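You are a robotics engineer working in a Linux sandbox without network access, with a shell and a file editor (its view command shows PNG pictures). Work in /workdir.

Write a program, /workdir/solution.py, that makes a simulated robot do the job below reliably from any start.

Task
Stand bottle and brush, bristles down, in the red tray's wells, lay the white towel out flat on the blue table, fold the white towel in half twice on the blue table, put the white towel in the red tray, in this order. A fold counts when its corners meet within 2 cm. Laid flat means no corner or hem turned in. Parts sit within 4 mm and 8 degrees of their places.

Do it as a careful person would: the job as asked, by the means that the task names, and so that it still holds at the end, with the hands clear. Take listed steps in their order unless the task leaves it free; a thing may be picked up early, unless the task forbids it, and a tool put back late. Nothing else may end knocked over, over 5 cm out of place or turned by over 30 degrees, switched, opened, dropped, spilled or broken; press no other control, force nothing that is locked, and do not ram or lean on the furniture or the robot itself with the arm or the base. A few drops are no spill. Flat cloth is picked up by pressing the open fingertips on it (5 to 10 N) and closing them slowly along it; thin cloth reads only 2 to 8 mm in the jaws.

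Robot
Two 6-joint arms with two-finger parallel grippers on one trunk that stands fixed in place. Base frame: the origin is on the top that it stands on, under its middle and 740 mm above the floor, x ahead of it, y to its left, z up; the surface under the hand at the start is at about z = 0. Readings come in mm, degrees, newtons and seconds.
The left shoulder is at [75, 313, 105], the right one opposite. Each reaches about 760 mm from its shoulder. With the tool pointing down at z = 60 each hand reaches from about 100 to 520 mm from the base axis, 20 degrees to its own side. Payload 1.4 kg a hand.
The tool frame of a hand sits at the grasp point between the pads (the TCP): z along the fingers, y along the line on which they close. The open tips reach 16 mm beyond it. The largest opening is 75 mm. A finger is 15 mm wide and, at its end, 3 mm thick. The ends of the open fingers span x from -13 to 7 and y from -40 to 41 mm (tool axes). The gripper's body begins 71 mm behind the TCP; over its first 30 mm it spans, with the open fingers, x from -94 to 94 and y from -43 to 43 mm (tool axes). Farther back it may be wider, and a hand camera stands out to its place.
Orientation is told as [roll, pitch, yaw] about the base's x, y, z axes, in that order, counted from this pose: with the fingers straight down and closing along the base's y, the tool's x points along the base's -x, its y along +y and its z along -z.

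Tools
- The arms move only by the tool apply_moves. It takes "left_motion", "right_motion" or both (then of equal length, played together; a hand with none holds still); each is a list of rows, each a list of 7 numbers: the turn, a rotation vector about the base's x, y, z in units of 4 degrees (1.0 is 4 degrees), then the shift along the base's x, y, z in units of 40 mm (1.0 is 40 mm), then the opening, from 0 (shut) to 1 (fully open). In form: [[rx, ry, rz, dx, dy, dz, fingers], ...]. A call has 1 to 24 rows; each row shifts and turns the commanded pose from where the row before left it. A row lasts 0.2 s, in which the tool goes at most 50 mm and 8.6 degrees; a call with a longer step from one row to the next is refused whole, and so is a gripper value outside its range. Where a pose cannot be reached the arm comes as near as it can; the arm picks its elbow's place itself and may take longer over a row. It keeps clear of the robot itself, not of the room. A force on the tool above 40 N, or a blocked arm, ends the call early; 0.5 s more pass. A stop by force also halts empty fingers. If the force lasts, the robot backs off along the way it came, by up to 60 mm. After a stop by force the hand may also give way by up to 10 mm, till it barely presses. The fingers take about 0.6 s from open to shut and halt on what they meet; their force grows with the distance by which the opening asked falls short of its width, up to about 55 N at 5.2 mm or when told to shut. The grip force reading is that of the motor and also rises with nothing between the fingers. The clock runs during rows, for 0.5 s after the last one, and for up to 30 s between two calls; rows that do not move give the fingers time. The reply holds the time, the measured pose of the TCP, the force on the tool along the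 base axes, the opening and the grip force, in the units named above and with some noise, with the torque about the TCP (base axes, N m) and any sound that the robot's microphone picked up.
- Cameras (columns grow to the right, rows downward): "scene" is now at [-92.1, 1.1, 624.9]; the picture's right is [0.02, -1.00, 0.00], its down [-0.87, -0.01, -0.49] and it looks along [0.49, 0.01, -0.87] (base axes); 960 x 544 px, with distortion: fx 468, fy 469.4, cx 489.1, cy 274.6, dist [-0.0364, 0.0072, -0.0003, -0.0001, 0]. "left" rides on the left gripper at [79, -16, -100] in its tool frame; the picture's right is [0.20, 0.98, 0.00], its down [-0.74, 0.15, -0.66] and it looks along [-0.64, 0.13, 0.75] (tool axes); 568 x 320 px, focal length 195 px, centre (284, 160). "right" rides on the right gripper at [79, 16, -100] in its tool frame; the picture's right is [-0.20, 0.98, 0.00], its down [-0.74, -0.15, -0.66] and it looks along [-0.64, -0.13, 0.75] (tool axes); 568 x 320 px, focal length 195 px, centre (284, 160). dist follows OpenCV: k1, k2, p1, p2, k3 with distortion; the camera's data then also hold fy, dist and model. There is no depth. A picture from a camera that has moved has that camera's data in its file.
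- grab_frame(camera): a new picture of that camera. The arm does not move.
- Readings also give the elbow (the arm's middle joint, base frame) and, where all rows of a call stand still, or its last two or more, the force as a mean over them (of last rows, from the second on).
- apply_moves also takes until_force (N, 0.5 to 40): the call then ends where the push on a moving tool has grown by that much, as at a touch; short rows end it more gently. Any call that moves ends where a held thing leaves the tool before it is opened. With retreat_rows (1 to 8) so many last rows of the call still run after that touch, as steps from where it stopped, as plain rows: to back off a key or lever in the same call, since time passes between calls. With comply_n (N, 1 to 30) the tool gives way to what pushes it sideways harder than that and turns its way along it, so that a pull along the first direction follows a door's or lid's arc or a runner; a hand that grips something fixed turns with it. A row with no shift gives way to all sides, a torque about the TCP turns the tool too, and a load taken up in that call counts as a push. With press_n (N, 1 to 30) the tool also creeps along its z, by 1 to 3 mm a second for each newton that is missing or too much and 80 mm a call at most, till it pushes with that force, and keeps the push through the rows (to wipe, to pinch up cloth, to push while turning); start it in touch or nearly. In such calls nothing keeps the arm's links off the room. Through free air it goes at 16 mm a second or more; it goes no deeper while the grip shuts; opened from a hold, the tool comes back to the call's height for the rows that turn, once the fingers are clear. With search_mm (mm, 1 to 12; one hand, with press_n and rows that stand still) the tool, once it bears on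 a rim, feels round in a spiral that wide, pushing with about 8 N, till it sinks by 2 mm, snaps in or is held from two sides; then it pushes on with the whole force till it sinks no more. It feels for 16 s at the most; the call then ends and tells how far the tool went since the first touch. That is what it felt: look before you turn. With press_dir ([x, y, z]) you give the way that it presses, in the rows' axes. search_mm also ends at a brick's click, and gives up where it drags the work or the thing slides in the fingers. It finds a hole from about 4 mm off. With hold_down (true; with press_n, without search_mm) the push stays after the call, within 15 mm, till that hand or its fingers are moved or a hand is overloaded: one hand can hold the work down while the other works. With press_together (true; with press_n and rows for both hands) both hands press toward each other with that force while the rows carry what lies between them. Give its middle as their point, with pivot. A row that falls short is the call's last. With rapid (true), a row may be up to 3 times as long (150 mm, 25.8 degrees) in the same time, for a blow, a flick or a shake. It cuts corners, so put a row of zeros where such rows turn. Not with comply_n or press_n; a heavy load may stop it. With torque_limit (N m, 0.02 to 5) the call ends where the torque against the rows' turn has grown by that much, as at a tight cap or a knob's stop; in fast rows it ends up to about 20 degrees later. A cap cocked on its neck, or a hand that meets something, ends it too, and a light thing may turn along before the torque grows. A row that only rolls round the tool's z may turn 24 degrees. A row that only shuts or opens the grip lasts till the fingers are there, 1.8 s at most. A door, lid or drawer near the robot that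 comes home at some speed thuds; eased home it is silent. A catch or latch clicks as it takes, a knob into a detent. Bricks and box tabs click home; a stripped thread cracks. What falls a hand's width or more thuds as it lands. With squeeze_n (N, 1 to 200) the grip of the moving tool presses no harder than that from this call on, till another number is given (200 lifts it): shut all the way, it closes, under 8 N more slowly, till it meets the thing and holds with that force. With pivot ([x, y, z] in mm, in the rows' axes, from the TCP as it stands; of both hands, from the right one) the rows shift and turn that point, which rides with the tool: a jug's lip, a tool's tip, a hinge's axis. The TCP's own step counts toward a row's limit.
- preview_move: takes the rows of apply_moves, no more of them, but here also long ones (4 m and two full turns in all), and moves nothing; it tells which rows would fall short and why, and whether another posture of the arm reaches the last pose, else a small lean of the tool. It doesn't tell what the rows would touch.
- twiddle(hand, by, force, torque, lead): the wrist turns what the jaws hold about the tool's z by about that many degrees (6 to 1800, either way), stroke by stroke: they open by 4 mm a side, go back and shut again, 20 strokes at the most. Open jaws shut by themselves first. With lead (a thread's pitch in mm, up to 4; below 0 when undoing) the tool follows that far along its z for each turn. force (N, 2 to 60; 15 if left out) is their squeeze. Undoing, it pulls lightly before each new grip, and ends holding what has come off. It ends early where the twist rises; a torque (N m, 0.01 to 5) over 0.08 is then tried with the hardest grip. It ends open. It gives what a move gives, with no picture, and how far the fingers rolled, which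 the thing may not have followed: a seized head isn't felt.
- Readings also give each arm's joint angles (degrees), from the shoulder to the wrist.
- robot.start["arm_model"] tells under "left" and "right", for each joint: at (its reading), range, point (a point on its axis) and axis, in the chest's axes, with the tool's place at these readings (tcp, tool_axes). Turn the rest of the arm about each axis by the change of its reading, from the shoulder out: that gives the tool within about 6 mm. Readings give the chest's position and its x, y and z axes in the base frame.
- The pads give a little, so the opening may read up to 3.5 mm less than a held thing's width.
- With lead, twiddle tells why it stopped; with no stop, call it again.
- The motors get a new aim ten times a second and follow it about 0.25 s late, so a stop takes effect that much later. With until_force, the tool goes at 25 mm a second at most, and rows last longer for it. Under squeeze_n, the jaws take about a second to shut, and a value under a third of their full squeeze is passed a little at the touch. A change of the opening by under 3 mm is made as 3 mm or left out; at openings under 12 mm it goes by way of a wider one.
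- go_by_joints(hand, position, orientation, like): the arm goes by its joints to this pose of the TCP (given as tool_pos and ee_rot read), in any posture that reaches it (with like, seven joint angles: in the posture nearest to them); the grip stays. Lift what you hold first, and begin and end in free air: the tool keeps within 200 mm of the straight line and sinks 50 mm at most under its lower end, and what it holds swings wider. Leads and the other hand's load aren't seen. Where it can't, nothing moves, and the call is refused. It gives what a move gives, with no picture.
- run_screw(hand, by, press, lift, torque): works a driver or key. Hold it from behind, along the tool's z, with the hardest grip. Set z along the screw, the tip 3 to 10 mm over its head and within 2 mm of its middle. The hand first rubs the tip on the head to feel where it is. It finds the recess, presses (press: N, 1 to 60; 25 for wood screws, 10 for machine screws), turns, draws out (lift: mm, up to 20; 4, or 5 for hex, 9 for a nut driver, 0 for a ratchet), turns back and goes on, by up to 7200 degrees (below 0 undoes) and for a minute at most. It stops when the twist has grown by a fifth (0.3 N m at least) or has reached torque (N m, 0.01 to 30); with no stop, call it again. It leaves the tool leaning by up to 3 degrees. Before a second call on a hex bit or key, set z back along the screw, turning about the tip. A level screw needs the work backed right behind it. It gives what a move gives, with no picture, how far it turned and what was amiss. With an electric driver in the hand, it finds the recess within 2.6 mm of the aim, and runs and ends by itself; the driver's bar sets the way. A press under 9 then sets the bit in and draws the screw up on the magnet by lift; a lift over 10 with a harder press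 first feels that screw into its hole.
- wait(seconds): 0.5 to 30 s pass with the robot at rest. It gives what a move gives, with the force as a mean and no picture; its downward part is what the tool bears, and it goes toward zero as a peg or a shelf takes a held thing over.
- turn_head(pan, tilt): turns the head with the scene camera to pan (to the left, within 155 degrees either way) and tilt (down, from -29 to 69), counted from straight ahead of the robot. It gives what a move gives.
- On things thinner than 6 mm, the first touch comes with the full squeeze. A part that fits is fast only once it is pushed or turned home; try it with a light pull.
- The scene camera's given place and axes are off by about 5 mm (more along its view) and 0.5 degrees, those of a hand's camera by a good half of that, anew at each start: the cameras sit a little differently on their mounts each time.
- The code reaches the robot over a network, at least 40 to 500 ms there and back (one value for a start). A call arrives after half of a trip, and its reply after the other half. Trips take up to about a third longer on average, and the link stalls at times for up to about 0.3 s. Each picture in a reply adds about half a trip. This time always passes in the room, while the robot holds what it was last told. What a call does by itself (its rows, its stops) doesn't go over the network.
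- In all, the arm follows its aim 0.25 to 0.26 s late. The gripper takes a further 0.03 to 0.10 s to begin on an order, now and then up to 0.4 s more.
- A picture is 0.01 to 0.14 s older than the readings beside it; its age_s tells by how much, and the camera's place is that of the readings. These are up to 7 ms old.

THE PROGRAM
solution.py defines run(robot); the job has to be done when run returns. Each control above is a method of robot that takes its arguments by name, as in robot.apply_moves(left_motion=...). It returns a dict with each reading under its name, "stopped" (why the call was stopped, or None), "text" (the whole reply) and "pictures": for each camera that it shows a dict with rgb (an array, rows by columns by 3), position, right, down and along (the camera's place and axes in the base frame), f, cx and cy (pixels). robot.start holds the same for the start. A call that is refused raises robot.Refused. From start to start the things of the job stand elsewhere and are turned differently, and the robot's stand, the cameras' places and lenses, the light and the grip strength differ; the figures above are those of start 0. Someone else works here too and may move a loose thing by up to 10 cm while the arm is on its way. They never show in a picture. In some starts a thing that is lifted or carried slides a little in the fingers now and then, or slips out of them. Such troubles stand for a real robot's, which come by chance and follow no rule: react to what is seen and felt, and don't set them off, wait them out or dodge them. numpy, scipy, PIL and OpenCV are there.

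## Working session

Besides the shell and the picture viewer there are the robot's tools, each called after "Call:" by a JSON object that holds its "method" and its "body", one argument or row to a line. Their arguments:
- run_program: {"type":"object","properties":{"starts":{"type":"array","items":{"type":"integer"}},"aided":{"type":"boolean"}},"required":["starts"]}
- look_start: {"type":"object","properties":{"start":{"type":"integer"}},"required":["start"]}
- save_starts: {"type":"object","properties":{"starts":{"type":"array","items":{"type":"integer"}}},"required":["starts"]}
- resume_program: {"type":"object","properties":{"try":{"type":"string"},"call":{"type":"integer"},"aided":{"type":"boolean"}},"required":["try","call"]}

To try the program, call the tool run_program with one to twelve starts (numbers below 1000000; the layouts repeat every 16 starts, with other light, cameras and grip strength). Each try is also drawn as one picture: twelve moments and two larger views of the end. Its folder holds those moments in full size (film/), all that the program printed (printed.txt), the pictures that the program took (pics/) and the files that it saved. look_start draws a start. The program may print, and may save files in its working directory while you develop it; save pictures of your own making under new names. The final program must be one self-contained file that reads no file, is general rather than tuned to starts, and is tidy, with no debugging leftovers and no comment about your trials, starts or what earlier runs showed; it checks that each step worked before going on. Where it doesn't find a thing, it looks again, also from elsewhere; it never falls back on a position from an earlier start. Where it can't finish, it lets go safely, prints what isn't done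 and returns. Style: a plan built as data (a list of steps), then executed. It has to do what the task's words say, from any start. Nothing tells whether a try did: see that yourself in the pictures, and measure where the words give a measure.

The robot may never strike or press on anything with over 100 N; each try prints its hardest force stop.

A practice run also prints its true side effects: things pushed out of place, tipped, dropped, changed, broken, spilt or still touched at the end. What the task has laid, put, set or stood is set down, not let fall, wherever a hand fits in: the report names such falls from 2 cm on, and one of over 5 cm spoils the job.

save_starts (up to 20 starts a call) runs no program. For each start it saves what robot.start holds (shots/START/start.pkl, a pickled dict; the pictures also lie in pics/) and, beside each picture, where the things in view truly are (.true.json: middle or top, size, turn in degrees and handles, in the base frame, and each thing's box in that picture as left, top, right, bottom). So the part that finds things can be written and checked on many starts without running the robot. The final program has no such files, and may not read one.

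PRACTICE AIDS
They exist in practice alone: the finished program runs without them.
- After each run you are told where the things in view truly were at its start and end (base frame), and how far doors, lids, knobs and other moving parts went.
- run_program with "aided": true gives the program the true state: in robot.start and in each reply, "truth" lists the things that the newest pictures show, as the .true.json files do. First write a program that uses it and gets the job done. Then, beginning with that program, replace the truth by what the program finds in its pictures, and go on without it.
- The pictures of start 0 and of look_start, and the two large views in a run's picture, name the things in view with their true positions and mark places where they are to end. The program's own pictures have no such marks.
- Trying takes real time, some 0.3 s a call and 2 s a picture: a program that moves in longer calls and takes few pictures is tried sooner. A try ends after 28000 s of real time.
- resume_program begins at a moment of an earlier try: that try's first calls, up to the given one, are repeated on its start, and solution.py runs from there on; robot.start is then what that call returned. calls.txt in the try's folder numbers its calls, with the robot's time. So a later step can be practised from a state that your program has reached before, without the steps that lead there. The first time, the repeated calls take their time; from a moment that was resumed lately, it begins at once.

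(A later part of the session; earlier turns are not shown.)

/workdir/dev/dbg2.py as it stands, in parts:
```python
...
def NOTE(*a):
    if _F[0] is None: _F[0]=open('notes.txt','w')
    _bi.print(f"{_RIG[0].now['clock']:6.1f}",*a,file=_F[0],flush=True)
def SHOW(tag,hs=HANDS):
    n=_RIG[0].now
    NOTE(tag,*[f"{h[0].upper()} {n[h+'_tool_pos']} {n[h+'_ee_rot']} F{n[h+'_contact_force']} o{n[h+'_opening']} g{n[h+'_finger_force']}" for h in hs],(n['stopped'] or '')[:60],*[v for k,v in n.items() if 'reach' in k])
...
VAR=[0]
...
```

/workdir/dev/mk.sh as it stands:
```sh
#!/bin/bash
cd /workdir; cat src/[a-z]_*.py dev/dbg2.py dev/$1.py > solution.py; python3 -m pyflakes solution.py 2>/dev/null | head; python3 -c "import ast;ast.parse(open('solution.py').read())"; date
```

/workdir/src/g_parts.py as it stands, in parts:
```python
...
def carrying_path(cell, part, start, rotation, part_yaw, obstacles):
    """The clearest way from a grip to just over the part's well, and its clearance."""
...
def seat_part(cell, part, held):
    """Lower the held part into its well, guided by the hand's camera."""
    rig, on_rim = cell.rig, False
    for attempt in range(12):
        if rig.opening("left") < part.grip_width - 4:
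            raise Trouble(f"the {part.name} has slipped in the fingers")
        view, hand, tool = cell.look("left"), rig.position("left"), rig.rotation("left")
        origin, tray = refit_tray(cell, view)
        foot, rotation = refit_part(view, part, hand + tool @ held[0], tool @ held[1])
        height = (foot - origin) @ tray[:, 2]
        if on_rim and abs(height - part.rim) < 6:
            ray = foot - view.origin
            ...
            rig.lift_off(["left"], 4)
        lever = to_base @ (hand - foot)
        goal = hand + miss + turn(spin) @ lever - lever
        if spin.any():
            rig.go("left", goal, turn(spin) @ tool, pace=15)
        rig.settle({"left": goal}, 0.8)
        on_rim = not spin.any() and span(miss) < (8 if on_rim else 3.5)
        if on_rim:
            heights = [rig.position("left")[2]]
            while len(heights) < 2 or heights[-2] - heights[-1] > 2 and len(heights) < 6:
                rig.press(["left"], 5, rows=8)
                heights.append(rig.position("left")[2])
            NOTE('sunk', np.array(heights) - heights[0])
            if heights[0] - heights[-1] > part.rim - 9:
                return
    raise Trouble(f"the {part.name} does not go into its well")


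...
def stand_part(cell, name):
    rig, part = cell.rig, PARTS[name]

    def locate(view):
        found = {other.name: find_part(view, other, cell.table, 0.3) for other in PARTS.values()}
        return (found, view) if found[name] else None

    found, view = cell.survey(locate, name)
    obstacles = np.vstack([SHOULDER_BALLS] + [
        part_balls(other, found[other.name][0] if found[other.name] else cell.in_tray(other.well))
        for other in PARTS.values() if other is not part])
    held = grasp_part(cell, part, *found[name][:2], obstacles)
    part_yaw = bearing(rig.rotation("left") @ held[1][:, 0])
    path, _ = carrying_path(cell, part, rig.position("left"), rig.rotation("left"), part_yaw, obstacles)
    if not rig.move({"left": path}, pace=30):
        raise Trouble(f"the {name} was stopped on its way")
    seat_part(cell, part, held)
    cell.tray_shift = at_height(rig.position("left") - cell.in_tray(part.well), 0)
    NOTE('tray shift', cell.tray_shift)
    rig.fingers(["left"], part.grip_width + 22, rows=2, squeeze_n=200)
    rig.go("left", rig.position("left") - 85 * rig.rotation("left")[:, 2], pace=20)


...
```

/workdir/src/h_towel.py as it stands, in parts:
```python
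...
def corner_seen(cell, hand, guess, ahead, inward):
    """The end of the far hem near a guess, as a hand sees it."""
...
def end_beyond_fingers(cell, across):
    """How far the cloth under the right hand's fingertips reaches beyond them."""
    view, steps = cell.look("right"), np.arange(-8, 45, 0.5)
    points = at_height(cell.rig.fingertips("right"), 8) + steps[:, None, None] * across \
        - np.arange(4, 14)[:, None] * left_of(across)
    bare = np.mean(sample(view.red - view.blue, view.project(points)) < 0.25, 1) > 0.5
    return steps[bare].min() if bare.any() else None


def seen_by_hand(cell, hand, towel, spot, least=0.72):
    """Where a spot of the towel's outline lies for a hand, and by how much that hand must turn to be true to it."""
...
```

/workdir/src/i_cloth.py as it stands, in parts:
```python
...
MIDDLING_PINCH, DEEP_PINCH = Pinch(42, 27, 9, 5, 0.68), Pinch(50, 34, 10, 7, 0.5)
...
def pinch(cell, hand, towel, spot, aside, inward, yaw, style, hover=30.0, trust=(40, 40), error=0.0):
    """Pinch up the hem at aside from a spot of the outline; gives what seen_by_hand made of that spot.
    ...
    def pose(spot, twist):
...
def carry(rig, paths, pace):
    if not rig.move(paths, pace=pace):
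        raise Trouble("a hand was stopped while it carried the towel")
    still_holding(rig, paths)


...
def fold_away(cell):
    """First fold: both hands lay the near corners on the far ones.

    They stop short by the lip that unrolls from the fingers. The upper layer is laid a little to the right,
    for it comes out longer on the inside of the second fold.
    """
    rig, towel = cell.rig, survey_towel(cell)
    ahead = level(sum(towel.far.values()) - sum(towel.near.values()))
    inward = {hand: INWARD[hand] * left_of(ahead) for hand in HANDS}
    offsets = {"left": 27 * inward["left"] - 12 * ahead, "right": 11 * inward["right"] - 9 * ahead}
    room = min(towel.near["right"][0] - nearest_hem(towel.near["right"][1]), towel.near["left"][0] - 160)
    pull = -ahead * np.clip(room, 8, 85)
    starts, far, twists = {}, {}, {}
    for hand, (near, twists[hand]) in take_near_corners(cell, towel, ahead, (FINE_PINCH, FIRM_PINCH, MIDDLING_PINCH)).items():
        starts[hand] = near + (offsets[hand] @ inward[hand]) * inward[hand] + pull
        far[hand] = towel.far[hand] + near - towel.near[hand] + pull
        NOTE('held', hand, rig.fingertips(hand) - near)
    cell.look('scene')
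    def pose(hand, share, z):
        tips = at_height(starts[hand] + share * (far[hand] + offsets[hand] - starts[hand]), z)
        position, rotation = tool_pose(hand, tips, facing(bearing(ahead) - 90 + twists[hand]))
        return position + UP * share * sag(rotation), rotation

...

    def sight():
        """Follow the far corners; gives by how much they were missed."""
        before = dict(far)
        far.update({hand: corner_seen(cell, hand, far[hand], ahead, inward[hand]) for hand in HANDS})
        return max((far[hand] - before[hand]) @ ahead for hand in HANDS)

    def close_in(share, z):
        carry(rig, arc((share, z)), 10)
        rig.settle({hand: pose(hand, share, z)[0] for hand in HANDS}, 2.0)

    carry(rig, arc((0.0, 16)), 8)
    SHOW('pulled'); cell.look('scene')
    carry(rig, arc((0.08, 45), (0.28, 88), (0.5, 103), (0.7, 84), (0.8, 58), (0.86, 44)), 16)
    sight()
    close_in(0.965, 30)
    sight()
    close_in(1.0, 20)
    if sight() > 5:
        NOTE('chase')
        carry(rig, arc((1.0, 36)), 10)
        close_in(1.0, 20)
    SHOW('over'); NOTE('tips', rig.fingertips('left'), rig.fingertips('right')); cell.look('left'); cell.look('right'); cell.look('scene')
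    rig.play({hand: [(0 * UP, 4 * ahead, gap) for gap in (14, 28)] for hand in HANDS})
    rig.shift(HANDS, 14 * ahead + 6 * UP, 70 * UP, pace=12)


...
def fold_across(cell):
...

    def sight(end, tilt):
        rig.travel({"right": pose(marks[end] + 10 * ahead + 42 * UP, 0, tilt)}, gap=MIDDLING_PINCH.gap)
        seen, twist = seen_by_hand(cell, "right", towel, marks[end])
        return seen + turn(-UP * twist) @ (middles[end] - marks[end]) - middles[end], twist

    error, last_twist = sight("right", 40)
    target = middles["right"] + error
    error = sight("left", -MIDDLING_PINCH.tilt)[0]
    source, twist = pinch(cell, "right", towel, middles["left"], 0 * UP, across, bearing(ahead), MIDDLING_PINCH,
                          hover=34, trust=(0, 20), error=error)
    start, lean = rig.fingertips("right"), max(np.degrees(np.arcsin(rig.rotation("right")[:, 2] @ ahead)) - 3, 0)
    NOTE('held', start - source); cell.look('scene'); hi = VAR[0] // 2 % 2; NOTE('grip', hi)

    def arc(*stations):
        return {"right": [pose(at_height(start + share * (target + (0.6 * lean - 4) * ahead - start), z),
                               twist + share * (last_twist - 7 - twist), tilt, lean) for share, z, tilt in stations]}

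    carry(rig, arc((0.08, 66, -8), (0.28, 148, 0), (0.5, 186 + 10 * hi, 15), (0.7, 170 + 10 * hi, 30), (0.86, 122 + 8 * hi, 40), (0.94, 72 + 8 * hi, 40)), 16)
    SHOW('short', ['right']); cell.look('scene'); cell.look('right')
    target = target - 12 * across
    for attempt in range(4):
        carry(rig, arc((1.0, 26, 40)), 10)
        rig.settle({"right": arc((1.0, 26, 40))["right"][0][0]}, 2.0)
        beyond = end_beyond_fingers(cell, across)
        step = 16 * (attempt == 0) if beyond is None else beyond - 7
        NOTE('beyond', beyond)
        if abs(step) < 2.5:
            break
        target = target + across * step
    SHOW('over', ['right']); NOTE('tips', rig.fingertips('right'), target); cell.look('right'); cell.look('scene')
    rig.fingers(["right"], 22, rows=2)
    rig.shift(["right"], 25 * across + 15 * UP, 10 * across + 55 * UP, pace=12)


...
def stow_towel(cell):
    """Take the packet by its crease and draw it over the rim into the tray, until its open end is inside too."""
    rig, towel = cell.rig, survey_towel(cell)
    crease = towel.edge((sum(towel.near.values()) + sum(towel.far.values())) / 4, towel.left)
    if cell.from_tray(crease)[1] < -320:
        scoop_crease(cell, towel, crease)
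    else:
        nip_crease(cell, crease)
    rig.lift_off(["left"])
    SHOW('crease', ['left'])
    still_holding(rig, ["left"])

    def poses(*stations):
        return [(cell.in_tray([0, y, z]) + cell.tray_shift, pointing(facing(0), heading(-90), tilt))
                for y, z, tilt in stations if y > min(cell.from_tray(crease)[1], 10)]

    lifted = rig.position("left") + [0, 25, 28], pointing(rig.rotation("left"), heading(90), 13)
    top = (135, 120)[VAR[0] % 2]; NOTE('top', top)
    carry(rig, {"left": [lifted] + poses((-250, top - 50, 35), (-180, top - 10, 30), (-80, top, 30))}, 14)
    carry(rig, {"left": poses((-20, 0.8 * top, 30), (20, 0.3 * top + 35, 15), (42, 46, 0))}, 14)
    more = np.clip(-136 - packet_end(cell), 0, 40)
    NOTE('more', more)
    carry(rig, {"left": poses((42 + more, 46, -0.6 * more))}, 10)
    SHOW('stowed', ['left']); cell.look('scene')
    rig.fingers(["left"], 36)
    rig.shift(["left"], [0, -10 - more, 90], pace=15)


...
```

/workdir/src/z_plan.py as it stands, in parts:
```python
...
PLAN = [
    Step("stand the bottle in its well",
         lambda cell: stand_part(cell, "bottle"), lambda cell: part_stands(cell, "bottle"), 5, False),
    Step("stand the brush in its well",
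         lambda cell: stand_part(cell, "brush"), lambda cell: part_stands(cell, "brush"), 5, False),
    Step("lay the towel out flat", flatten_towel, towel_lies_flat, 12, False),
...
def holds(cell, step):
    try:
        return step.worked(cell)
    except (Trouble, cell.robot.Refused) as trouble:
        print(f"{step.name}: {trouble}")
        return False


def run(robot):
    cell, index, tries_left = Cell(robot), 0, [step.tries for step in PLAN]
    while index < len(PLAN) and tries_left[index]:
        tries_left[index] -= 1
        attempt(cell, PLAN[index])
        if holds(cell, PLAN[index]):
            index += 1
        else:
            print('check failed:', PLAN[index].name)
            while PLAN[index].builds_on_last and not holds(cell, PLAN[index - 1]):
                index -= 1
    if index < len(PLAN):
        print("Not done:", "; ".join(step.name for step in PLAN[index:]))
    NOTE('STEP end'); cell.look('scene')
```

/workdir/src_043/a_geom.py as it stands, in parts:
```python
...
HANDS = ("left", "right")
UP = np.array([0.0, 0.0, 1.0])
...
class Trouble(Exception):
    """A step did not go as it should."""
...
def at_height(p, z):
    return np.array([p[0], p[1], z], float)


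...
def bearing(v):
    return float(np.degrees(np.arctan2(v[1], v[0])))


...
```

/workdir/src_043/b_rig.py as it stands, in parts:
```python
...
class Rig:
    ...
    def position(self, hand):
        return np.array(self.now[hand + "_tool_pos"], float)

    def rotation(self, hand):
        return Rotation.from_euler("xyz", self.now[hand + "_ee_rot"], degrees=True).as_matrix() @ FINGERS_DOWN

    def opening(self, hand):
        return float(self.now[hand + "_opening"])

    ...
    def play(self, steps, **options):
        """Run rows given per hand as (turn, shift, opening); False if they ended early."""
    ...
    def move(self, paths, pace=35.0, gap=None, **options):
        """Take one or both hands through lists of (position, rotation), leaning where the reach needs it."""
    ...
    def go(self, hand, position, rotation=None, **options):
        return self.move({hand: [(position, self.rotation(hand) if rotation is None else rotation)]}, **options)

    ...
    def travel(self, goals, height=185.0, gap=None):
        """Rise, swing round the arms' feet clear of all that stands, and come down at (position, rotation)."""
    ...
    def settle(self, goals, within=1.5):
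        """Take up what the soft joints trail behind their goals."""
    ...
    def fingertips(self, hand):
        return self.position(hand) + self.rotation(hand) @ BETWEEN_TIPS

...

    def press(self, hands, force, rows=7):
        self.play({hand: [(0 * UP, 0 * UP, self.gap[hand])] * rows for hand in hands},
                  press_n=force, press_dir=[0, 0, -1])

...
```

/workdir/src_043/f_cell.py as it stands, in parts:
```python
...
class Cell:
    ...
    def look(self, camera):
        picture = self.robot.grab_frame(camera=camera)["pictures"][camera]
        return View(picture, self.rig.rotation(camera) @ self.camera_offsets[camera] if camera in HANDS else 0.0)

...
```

```bash
cd /workdir && sed -n 1,77p src/d_shapes.py; cat src/e_find.py
```

```text
# ---------------------------------------------------------------- shapes of the hard things

def ring(radius, z, centre=(0, 0), count=24):
    return np.array([radius * heading(angle) + at_height(centre, z) for angle in np.arange(count) * 360 / count])


def rectangle(half_x, half_y, z, centre=(0, 0)):
    return np.array([[1, 1, 0], [-1, 1, 0], [-1, -1, 0], [1, -1, 0]]) * [half_x, half_y, 0] + at_height(centre, z)


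def along_loop(points, pixels, spacing):
    """Evenly spaced points on a closed line, and the line's normals in the picture."""
    sides = np.roll(pixels, -1, 0) - pixels
    lengths = np.clip(np.linalg.norm(sides, axis=1), 1e-6, 1000)
    ends = np.cumsum(lengths)
    marks = np.arange(spacing / 2, ends[-1], spacing)
    side = np.searchsorted(ends, marks)
    rest = ((ends[side] - marks) / lengths[side])[:, None]
    return (points[side] * rest + np.roll(points, -1, 0)[side] * (1 - rest),
            sides[side][:, ::-1] * [1, -1] / lengths[side, None])


class Solid:
    """A thing made of convex pieces, known by its outline."""

    def __init__(self, *pieces):
        self.pieces = [np.vstack(piece) for piece in pieces]

    def edges(self, view, position, rotation):
        hulls = []
        for piece in self.pieces:
            points = piece @ rotation.T + position
            pixels = view.project(points).astype(np.float32)
            order = cv2.convexHull(pixels, returnPoints=False)[:, 0]
            hulls.append((points[order], pixels[order]))
        hulls.sort(key=lambda hull: np.linalg.norm(hull[0].mean(0) - view.origin))
        edges = []
        for rank, hull in enumerate(hulls):
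            points, normals = along_loop(*hull, 2.0)
            free = [all(cv2.pointPolygonTest(nearer, tuple(pixel), False) < 0 for _, nearer in hulls[:rank])
                    for pixel in view.project(points) + 0.7 * normals]
            edges.append((points[free], normals[free]))
        return tuple(map(np.vstack, zip(*edges)))

    @staticmethod
    def contrast(view, strips):
        colour = sample(view.colour, strips)
        step = np.roll(colour, 2, 1) + np.roll(colour, 3, 1) - np.roll(colour, -2, 1) - np.roll(colour, -3, 1)
        return np.linalg.norm(step, axis=2) / 2 * (np.roll(colour[..., 0], 3, 1) < 0.85)


class Ridges:
    """A red thing known by the bright tops of its walls."""

    def __init__(self, *loops):
        self.loops = loops

    def edges(self, view, position, rotation):
        loops = [loop @ rotation.T + position for loop in self.loops]
        loops = [along_loop(loop, loop[:, :2], 3.0) for loop in loops]
        points, across = map(np.vstack, zip(*loops))
        lengthwise = view.project(points + np.c_[-across[:, 1], across[:, 0], 0 * across[:, 0]]) - view.project(points)
        return points, lengthwise[:, ::-1] * [1, -1] / np.maximum(np.linalg.norm(lengthwise, axis=1), 1e-6)[:, None]

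    @staticmethod
    def contrast(view, strips):
        red = sample(view.rgb[..., 0], strips)
        sides = np.maximum(np.roll(red, 5, 1), np.roll(red, -5, 1)) + (np.roll(red, 5, 1) + np.roll(red, -5, 1)) / 2
        return 2 * np.maximum(red - sides / 2, 0) / (red + 10) * (sample(view.red, strips) > 0.5)


BOTTLE = Solid([ring(19, 0), ring(19, 74), ring(8.5, 93)], [ring(10.5, 94), ring(10.5, 108)],
               [ring(3.5, 108), ring(1.8, 124)])
BRUSH = Solid([rectangle(15, 11, 0), rectangle(15, 11, 20)], [rectangle(17, 13, 20), rectangle(17, 13, 32)],
              [ring(7.5, 32), ring(7.5, 62)], [ring(7.5, 62), ring(10.7, 96), ring(7.8, 106)])
FINGER = np.array([[7.7, 0, 10.4], [7.7, 2, 10.4], [-7.3, 0, 10.4], [4.7, 0, -45.6], [4.7, 17, -45.6], [-54.3, 0, -45.6]])
ROUND_WELL, SQUARE_WELL = np.array([-44.8, 131.0, 4.0]), np.array([44.9, 131.0, 4.0])
# ---------------------------------------------------------------- finding things

Part = namedtuple("Part", "name shape colour colour_heights yaws grip_height grip_width height well rim")
PARTS = {"bottle": Part("bottle", BOTTLE, "green", (12, 35, 55, 75), (0,), 66, 37, 124, ROUND_WELL, 29.6),
         "brush": Part("brush", BRUSH, "wood", (26, 42, 58), (0, 45, 90, 135), 90, 19.6, 106, SQUARE_WELL, 23.8)}


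def blobs(mask, smallest):
    """The connected patches of a mask, the largest first."""
    _, labels, stats, _ = cv2.connectedComponentsWithStats(mask.astype(np.uint8))
    return [labels == i + 1 for i in np.argsort(-stats[1:, 4]) if stats[i + 1, 4] >= smallest]


def camera_offset(view, position, rotation, opening):
    """How far a hand's camera is from its given place (tool axes), judged by where it sees the fingers."""
    fingers = Solid(*([(FINGER + [0, opening / 2, 0]) * [1, side, 1]] for side in (1, -1)))
    seen, _, confirmed = fit_shape(view, fingers, position, rotation, position, [0.01] * 3 + [3] * 3)
    return rotation.T @ (position - seen) if confirmed > 0.2 else np.zeros(3)


def find_table(view):
    """The blue table's corners with the least and with the greatest x and y."""
    points = grid((0, -900), (900, 900), 2.0, 0)
    patches = blobs(cv2.medianBlur(sample(view.mask("table"), view.project(points)), 5) > 0.5, 20000)
    if not patches:
        return None
    top = patches[0]
    far = np.percentile([points[0, row, 0].max() for row in top if row.any()], 60)
    sides = np.percentile([points[column, 0, 1][[0, -1]] for column in top.T if column.any()], [15, 85], axis=0)
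    return np.array([[0.0, sides[0, 0]], [far, sides[1, 1]]])


def table_area(view, table, margin):
    """The part of a picture that has the blue table behind it, by its colour or by its known place."""
    pixels = grid((0, 0), view.red.shape[::-1], 1, 0)[..., :2]
    area = over_table(view.on_plane(pixels, 0), table, margin).astype(np.uint8)
    patches = blobs(cv2.medianBlur(view.mask("table") * (view.red < view.blue + 0.12), 5), 2500)
    if patches:
        cv2.fillConvexPoly(area, cv2.convexHull(np.argwhere(np.any(patches, 0))[:, ::-1].astype(np.int32)), 1)
    return cv2.erode(area, np.ones((3, 3)))


def over_table(points, table, margin):
    return np.all((points[..., :2] > table[0] + margin) & (points[..., :2] < table[1] - margin), -1)


def find_tray(view):
    """The tray's place and its turn about the upright, from the scene camera."""
    fits = []
    for patch in blobs(view.mask("red"), 1500)[:1]:
        outline = view.on_plane(np.argwhere(patch)[::3, ::-1], 22)[:, :2]
        middle, sides, angle = cv2.minAreaRect(outline.astype(np.float32))
        middle = at_height(middle, 0)
        for yaw in angle + 90 * (sides[0] > sides[1]) + np.array([0, 180]):
            fits.append(fit_shape(view, TRAY, middle, turn(UP * yaw), middle, [0.3, 0.3, 3, 12, 12, 1],
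                                  (10, 8, 6, 4, 3, 2, 1.5, 1.5)))
    if not fits or max(fit[2] for fit in fits) < 0.4:
        return None
    position, rotation, _ = max(fits, key=lambda fit: fit[2])
    return at_height(position, 0), turn(UP * bearing(rotation[:, 0]))


def find_part(view, part, table, tilt_slack):
    """Foot and rotation of the bottle or the brush where it stands on the table."""
    mask = view.mask(part.colour) * table_area(view, table, 5 + 15 * tilt_slack)
    fits = []
    for patch in blobs(cv2.morphologyEx(mask.astype(np.uint8), cv2.MORPH_OPEN, np.ones((4, 4))), 16)[:3]:
        for z in part.colour_heights:
            spot = view.on_plane(np.argwhere(patch).mean(0)[::-1], z)
            for yaw in part.yaws:
                fits.append(fit_shape(view, part.shape, at_height(spot, 0), turn(UP * yaw), at_height(spot, 90),
                                      [tilt_slack, tilt_slack, 25, 15, 15, 2]))
    fits = [fit for fit in fits if fit[2] > 0.45 and over_table(fit[0], table, 0)]
    return max(fits, key=lambda fit: fit[2]) if fits else None
```

```bash
cd /workdir && cp -r src src_047 && python3 - <<'E'
import re
p='src/i_cloth.py'; s=open(p).read()
s=s.replace('''offsets = {"left": 27 * inward["left"] - 12 * ahead, "right": 11 * inward["right"] - 9 * ahead}''','''offsets = {"left": 27 * inward["left"] - 13 * ahead, "right": 11 * inward["right"] - 10.5 * ahead}''')
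a=s.index('    def sight():\n        """Follow the far'); b=s.index("    SHOW('over'); NOTE('tips', rig.fingertips('left')")
s=s[:a]+'''    def sight():
        """Follow the far corners; gives by how much the fingertips miss their marks."""
        far.update({hand: corner_seen(cell, hand, far[hand], ahead, inward[hand]) for hand in HANDS})
        return max(abs((far[hand] + offsets[hand] - rig.fingertips(hand)) @ ahead) for hand in HANDS)

    def close_in(share, z, within):
        carry(rig, arc((share, z)), 10)
        rig.settle({hand: pose(hand, share, z)[0] for hand in HANDS}, within)

    carry(rig, arc((0.0, 16)), 8)
    SHOW('pulled'); cell.look('scene')
    carry(rig, arc((0.08, 45), (0.28, 88), (0.5, 103), (0.7, 84), (0.8, 58), (0.86, 44)), 16)
    sight()
    close_in(0.965, 30, 2.0)
    sight()
    close_in(1.0, 20, 1.5)
    if sight() > 1.5:
        NOTE('chase')
        carry(rig, arc((1.0, 34)), 10)
        close_in(1.0, 20, 1.2)
'''+s[b:]
a=s.index('    def sight(end, tilt):'); b=s.index("    SHOW('over', ['right'])")
s=s[:a]+'''    def sight(end, tilt):
        rig.travel({"right": pose(marks[end] + 10 * ahead + 36 * UP, 0, tilt)}, gap=12)
        seen, twist = seen_by_hand(cell, "right", towel, marks[end])
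        return seen - marks[end], twist

    def reach(tips, twist):
        rig.go("right", *pose(tips, twist, 40), pace=10)
        rig.settle({"right": pose(tips, twist, 40)[0]}, 1.2)

    error, last_twist = sight("right", 40)
    target, last_twist = middles["right"] + error - 4 * ahead - 14 * across + 26 * UP, last_twist - 7
    reach(target, last_twist)
    beyond = end_beyond_fingers(cell, across)
    NOTE('dry', beyond, rig.fingertips('right') - target)
    target = target + across * ((rig.fingertips("right") - target) @ across + beyond - 14)
    error = sight("left", -MIDDLING_PINCH.tilt)[0]
    source, twist = pinch(cell, "right", towel, middles["left"], 0 * UP, across, bearing(ahead), MIDDLING_PINCH,
                          hover=34, trust=(0, 20), error=error)
    start, lean = rig.fingertips("right"), max(np.degrees(np.arcsin(rig.rotation("right")[:, 2] @ ahead)) - 3, 0)
    target = target + 0.6 * lean * ahead
    NOTE('held', start - source); cell.look('scene'); lo = VAR[0] // 2 % 2; NOTE('grip', lo)

    def arc(*stations):
        return {"right": [pose(at_height(start + share * (target - start), z), twist + share * (last_twist - twist), tilt, lean)
                          for share, z, tilt in stations]}

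    carry(rig, arc((0.08, 64 - 4 * lo, -8), (0.28, 134 - 14 * lo, 0), (0.5, 166 - 21 * lo, 15), (0.7, 146 - 18 * lo, 30), (0.86, 102 - 12 * lo, 40), (0.94, 58 - 4 * lo, 40)), 16)
    SHOW('short', ['right']); cell.look('scene'); cell.look('right')
    carry(rig, arc((1.0, 26, 40)), 10)
    rig.settle({"right": arc((1.0, 26, 40))["right"][0][0]}, 1.2)
    with suppress(Trouble): NOTE('beyond', end_beyond_fingers(cell, across))
'''+s[b:]
s=s.replace("    top = (135, 120)[VAR[0] % 2]; NOTE('top', top)\n","")
s=s.replace("poses((-250, top - 50, 35), (-180, top - 10, 30), (-80, top, 30))","poses((-250, 85, 35), (-180, 125, 30), (-80, 135, 30))").replace("poses((-20, 0.8 * top, 30), (20, 0.3 * top + 35, 15), (42, 46, 0))","poses((-20, 108, 30), (20, 75, 15), (42, 46, 0))")
open(p,'w').write(s)

p='src/h_towel.py'; s=open(p).read()
s=s.replace("    return steps[bare].min() if bare.any() else None\n",'''    if not bare.any():
        raise Trouble("the towel's end is not where it was")
    return steps[bare].min()
''')
open(p,'w').write(s)

p='src/z_plan.py'; s=open(p).read()
s=s.replace('''def run(robot):''','''def can_begin(cell, index):
    return not PLAN[index].builds_on_last or holds(cell, PLAN[index - 1])


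def run(robot):''')
s=s.replace('''        else:
            print('check failed:', PLAN[index].name)
            while PLAN[index].builds_on_last and not holds(cell, PLAN[index - 1]):
                index -= 1
''','''        elif print('check failed:', PLAN[index].name) or not can_begin(cell, index):
            if not can_begin(cell, index - 1):
                break
            index -= 1
''')
open(p,'w').write(s)

p='src/b_rig.py'; s=open(p).read()
s=s.replace('''    def press(self, hands, force, rows=7):
        self.play({hand: [(0 * UP, 0 * UP, self.gap[hand])] * rows for hand in hands},
                  press_n=force, press_dir=[0, 0, -1])''','''    def press(self, hands, force, rows=7, **options):
        self.play({hand: [(0 * UP, 0 * UP, self.gap[hand])] * rows for hand in hands},
                  press_n=force, press_dir=[0, 0, -1], **options)''')
open(p,'w').write(s)

p='src/g_parts.py'; s=open(p).read()
s=s.replace('''    rig, on_rim = cell.rig, False
''','''    rig, on_rim, presses = cell.rig, False, 0
''')
s=s.replace('''            heights = [rig.position("left")[2]]
''','''            heights, presses = [rig.position("left")[2]], presses + 1
            if presses > 2:
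                rig.press(["left"], 5, rows=8, search_mm=5)
                NOTE('search', rig.now['text'][:400])
''')
s=s.replace('''    path, _ = carrying_path(cell, part, rig.position("left"), rig.rotation("left"), part_yaw, obstacles)
    if not rig.move({"left": path}, pace=30):
        raise Trouble(f"the {name} was stopped on its way")
    seat_part(cell, part, held)
''','''    taken_at = rig.position("left"), rig.rotation("left")
    path, _ = carrying_path(cell, part, *taken_at, part_yaw, obstacles)
    if not rig.move({"left": path}, pace=30):
        raise Trouble(f"the {name} was stopped on its way")
    try:
        seat_part(cell, part, held)
    except Trouble:
        rig.move({"left": path[-2::-1]}, pace=30)
        raise
''')
s=s.replace('''    taken_at = rig.position("left"), rig.rotation("left")
    path, _ = carrying_path(cell, part, *taken_at, part_yaw, obstacles)
''','''    path, _ = carrying_path(cell, part, rig.position("left"), rig.rotation("left"), part_yaw, obstacles)
''')
open(p,'w').write(s)
E
grep -n "gap=style.gap" src/i_cloth.py; awk '/quarter/{f=1} f' runs/044_start90/notes.txt | sed -n '9,50p' | cut -c1-150 | grep -v "^ *[0-9.]* sunk" | head -36; bash dev/mk.sh p4
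```

```text
54:    rig.travel({hand: pose(spot, 0)}, gap=style.gap)
  46.5 look 008 left  [221.0, 330.0, 66.0] yaw 45.0 tilt 0
  46.5 seat bottle 3 True 36.6 [ 5.2 -2.5 -3. ] [-2.4 -2.8  0. ] 0.0
  53.7 look 009 left  [223.0, 329.0, 67.0] yaw 47.0 tilt 2
  53.7 seat bottle 4 True 27.9 [ 1.3 -0.9  4. ] [-2.7 -1.6  0. ] 0.0
  61.1 look 010 left  [225.0, 327.0, 67.0] yaw 46.0 tilt 6
  61.1 seat bottle 5 True 28.4 [ 1.7 -0.3  4. ] [-3.4 -3.8  0. ] 0.0
  71.5 look 011 left  [225.0, 327.0, 68.0] yaw 45.0 tilt 7
  71.5 seat bottle 6 True 30.3 [ 1.9 -1.4  4. ] [-7.1 -5.7  0. ] 0.0
  76.5 look 012 left  [224.0, 332.0, 73.0] yaw 46.0 tilt 2
  76.5 seat bottle 7 False 34.7 [ 4.4 -2.9 -1.1] [-2.4 -2.3  0. ] 0.0
  80.2 look 013 left  [228.0, 331.0, 71.0] yaw 46.0 tilt 1
  80.2 seat bottle 8 False 33.4 [ 3.8 -2.6  0.2] [-3.8 -3.8  0. ] 0.0
  83.9 look 014 left  [231.0, 329.0, 70.0] yaw 46.0 tilt 0
  83.9 seat bottle 9 False 22.1 [-4.9  1.6 11.5] [-1.1  1.6  0. ] 0.0
  87.7 look 015 left  [229.0, 329.0, 85.0] yaw 46.0 tilt 2
  87.7 seat bottle 10 False 25.2 [-2.5  2.5  8.4] [2.1 4.2 0. ] 0.0
  90.5 look 016 left  [228.0, 331.0, 94.0] yaw 45.0 tilt 3
  90.5 seat bottle 11 False 34.4 [ 0.9  0.5 -0.8] [2.4 3.9 0. ] 0.0
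  99.2 tray shift [0.5 0.9 0. ]
 108.5 look 017 scene  [232.0, 329.0, 66.0] yaw 45.0 tilt 0
 108.5 in well bottle [1.1 0.2 0.3] 0.59
 108.5 STEP <lambda>
 108.5 look 018 scene  [416.0, 381.0, 53.0] yaw 150.0 tilt 0
 114.1 look 019 left  [416.0, 381.0, 53.0] yaw 150.0 tilt 0
 117.0 look 020 left  [416.0, 381.0, 53.0] yaw 150.0 tilt 0
 121.2 look 021 left  [416.0, 381.0, 53.0] yaw 150.0 tilt 0
 125.6 look 022 left  [416.0, 381.0, 53.0] yaw 150.0 tilt 0
 125.6 quarter [2.14, 1.72]
 129.4 look 023 left  [321.0, 337.0, 101.0] yaw 89.0 tilt 2
 129.4 seat brush 0 False 45.6 [ -0.9 -11.9 -17.8] [-1.3  0.1  0. ] 2.1
 133.3 look 024 left  [322.0, 324.0, 85.0] yaw 88.0 tilt 2
 133.3 seat brush 1 False 30.1 [-1.8  1.8 -2.3] [-0.4  1.1  0. ] 1.4
 139.0 tray shift [ 1.9 -7.3  0. ]
 148.6 look 025 scene  [321.0, 326.0, 57.0] yaw 88.0 tilt 0
 148.6 in well brush [-0.7 -1.1 -0.6] 0.59
 148.6 STEP flatten_towel
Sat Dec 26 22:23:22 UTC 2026
```

```bash
cd /workdir && python3 - <<'E'
p='src/g_parts.py'; s=open(p).read()
s=s.replace('''        rig.move({"left": path[-2::-1]}, pace=30)
        raise
''','''        if rig.opening("left") > part.grip_width - 4:
            rig.move({"left": path[-2::-1]}, pace=30)
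        raise
''')
open(p,'w').write(s)
E
bash dev/mk.sh p4
```

```text
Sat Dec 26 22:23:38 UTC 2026
```

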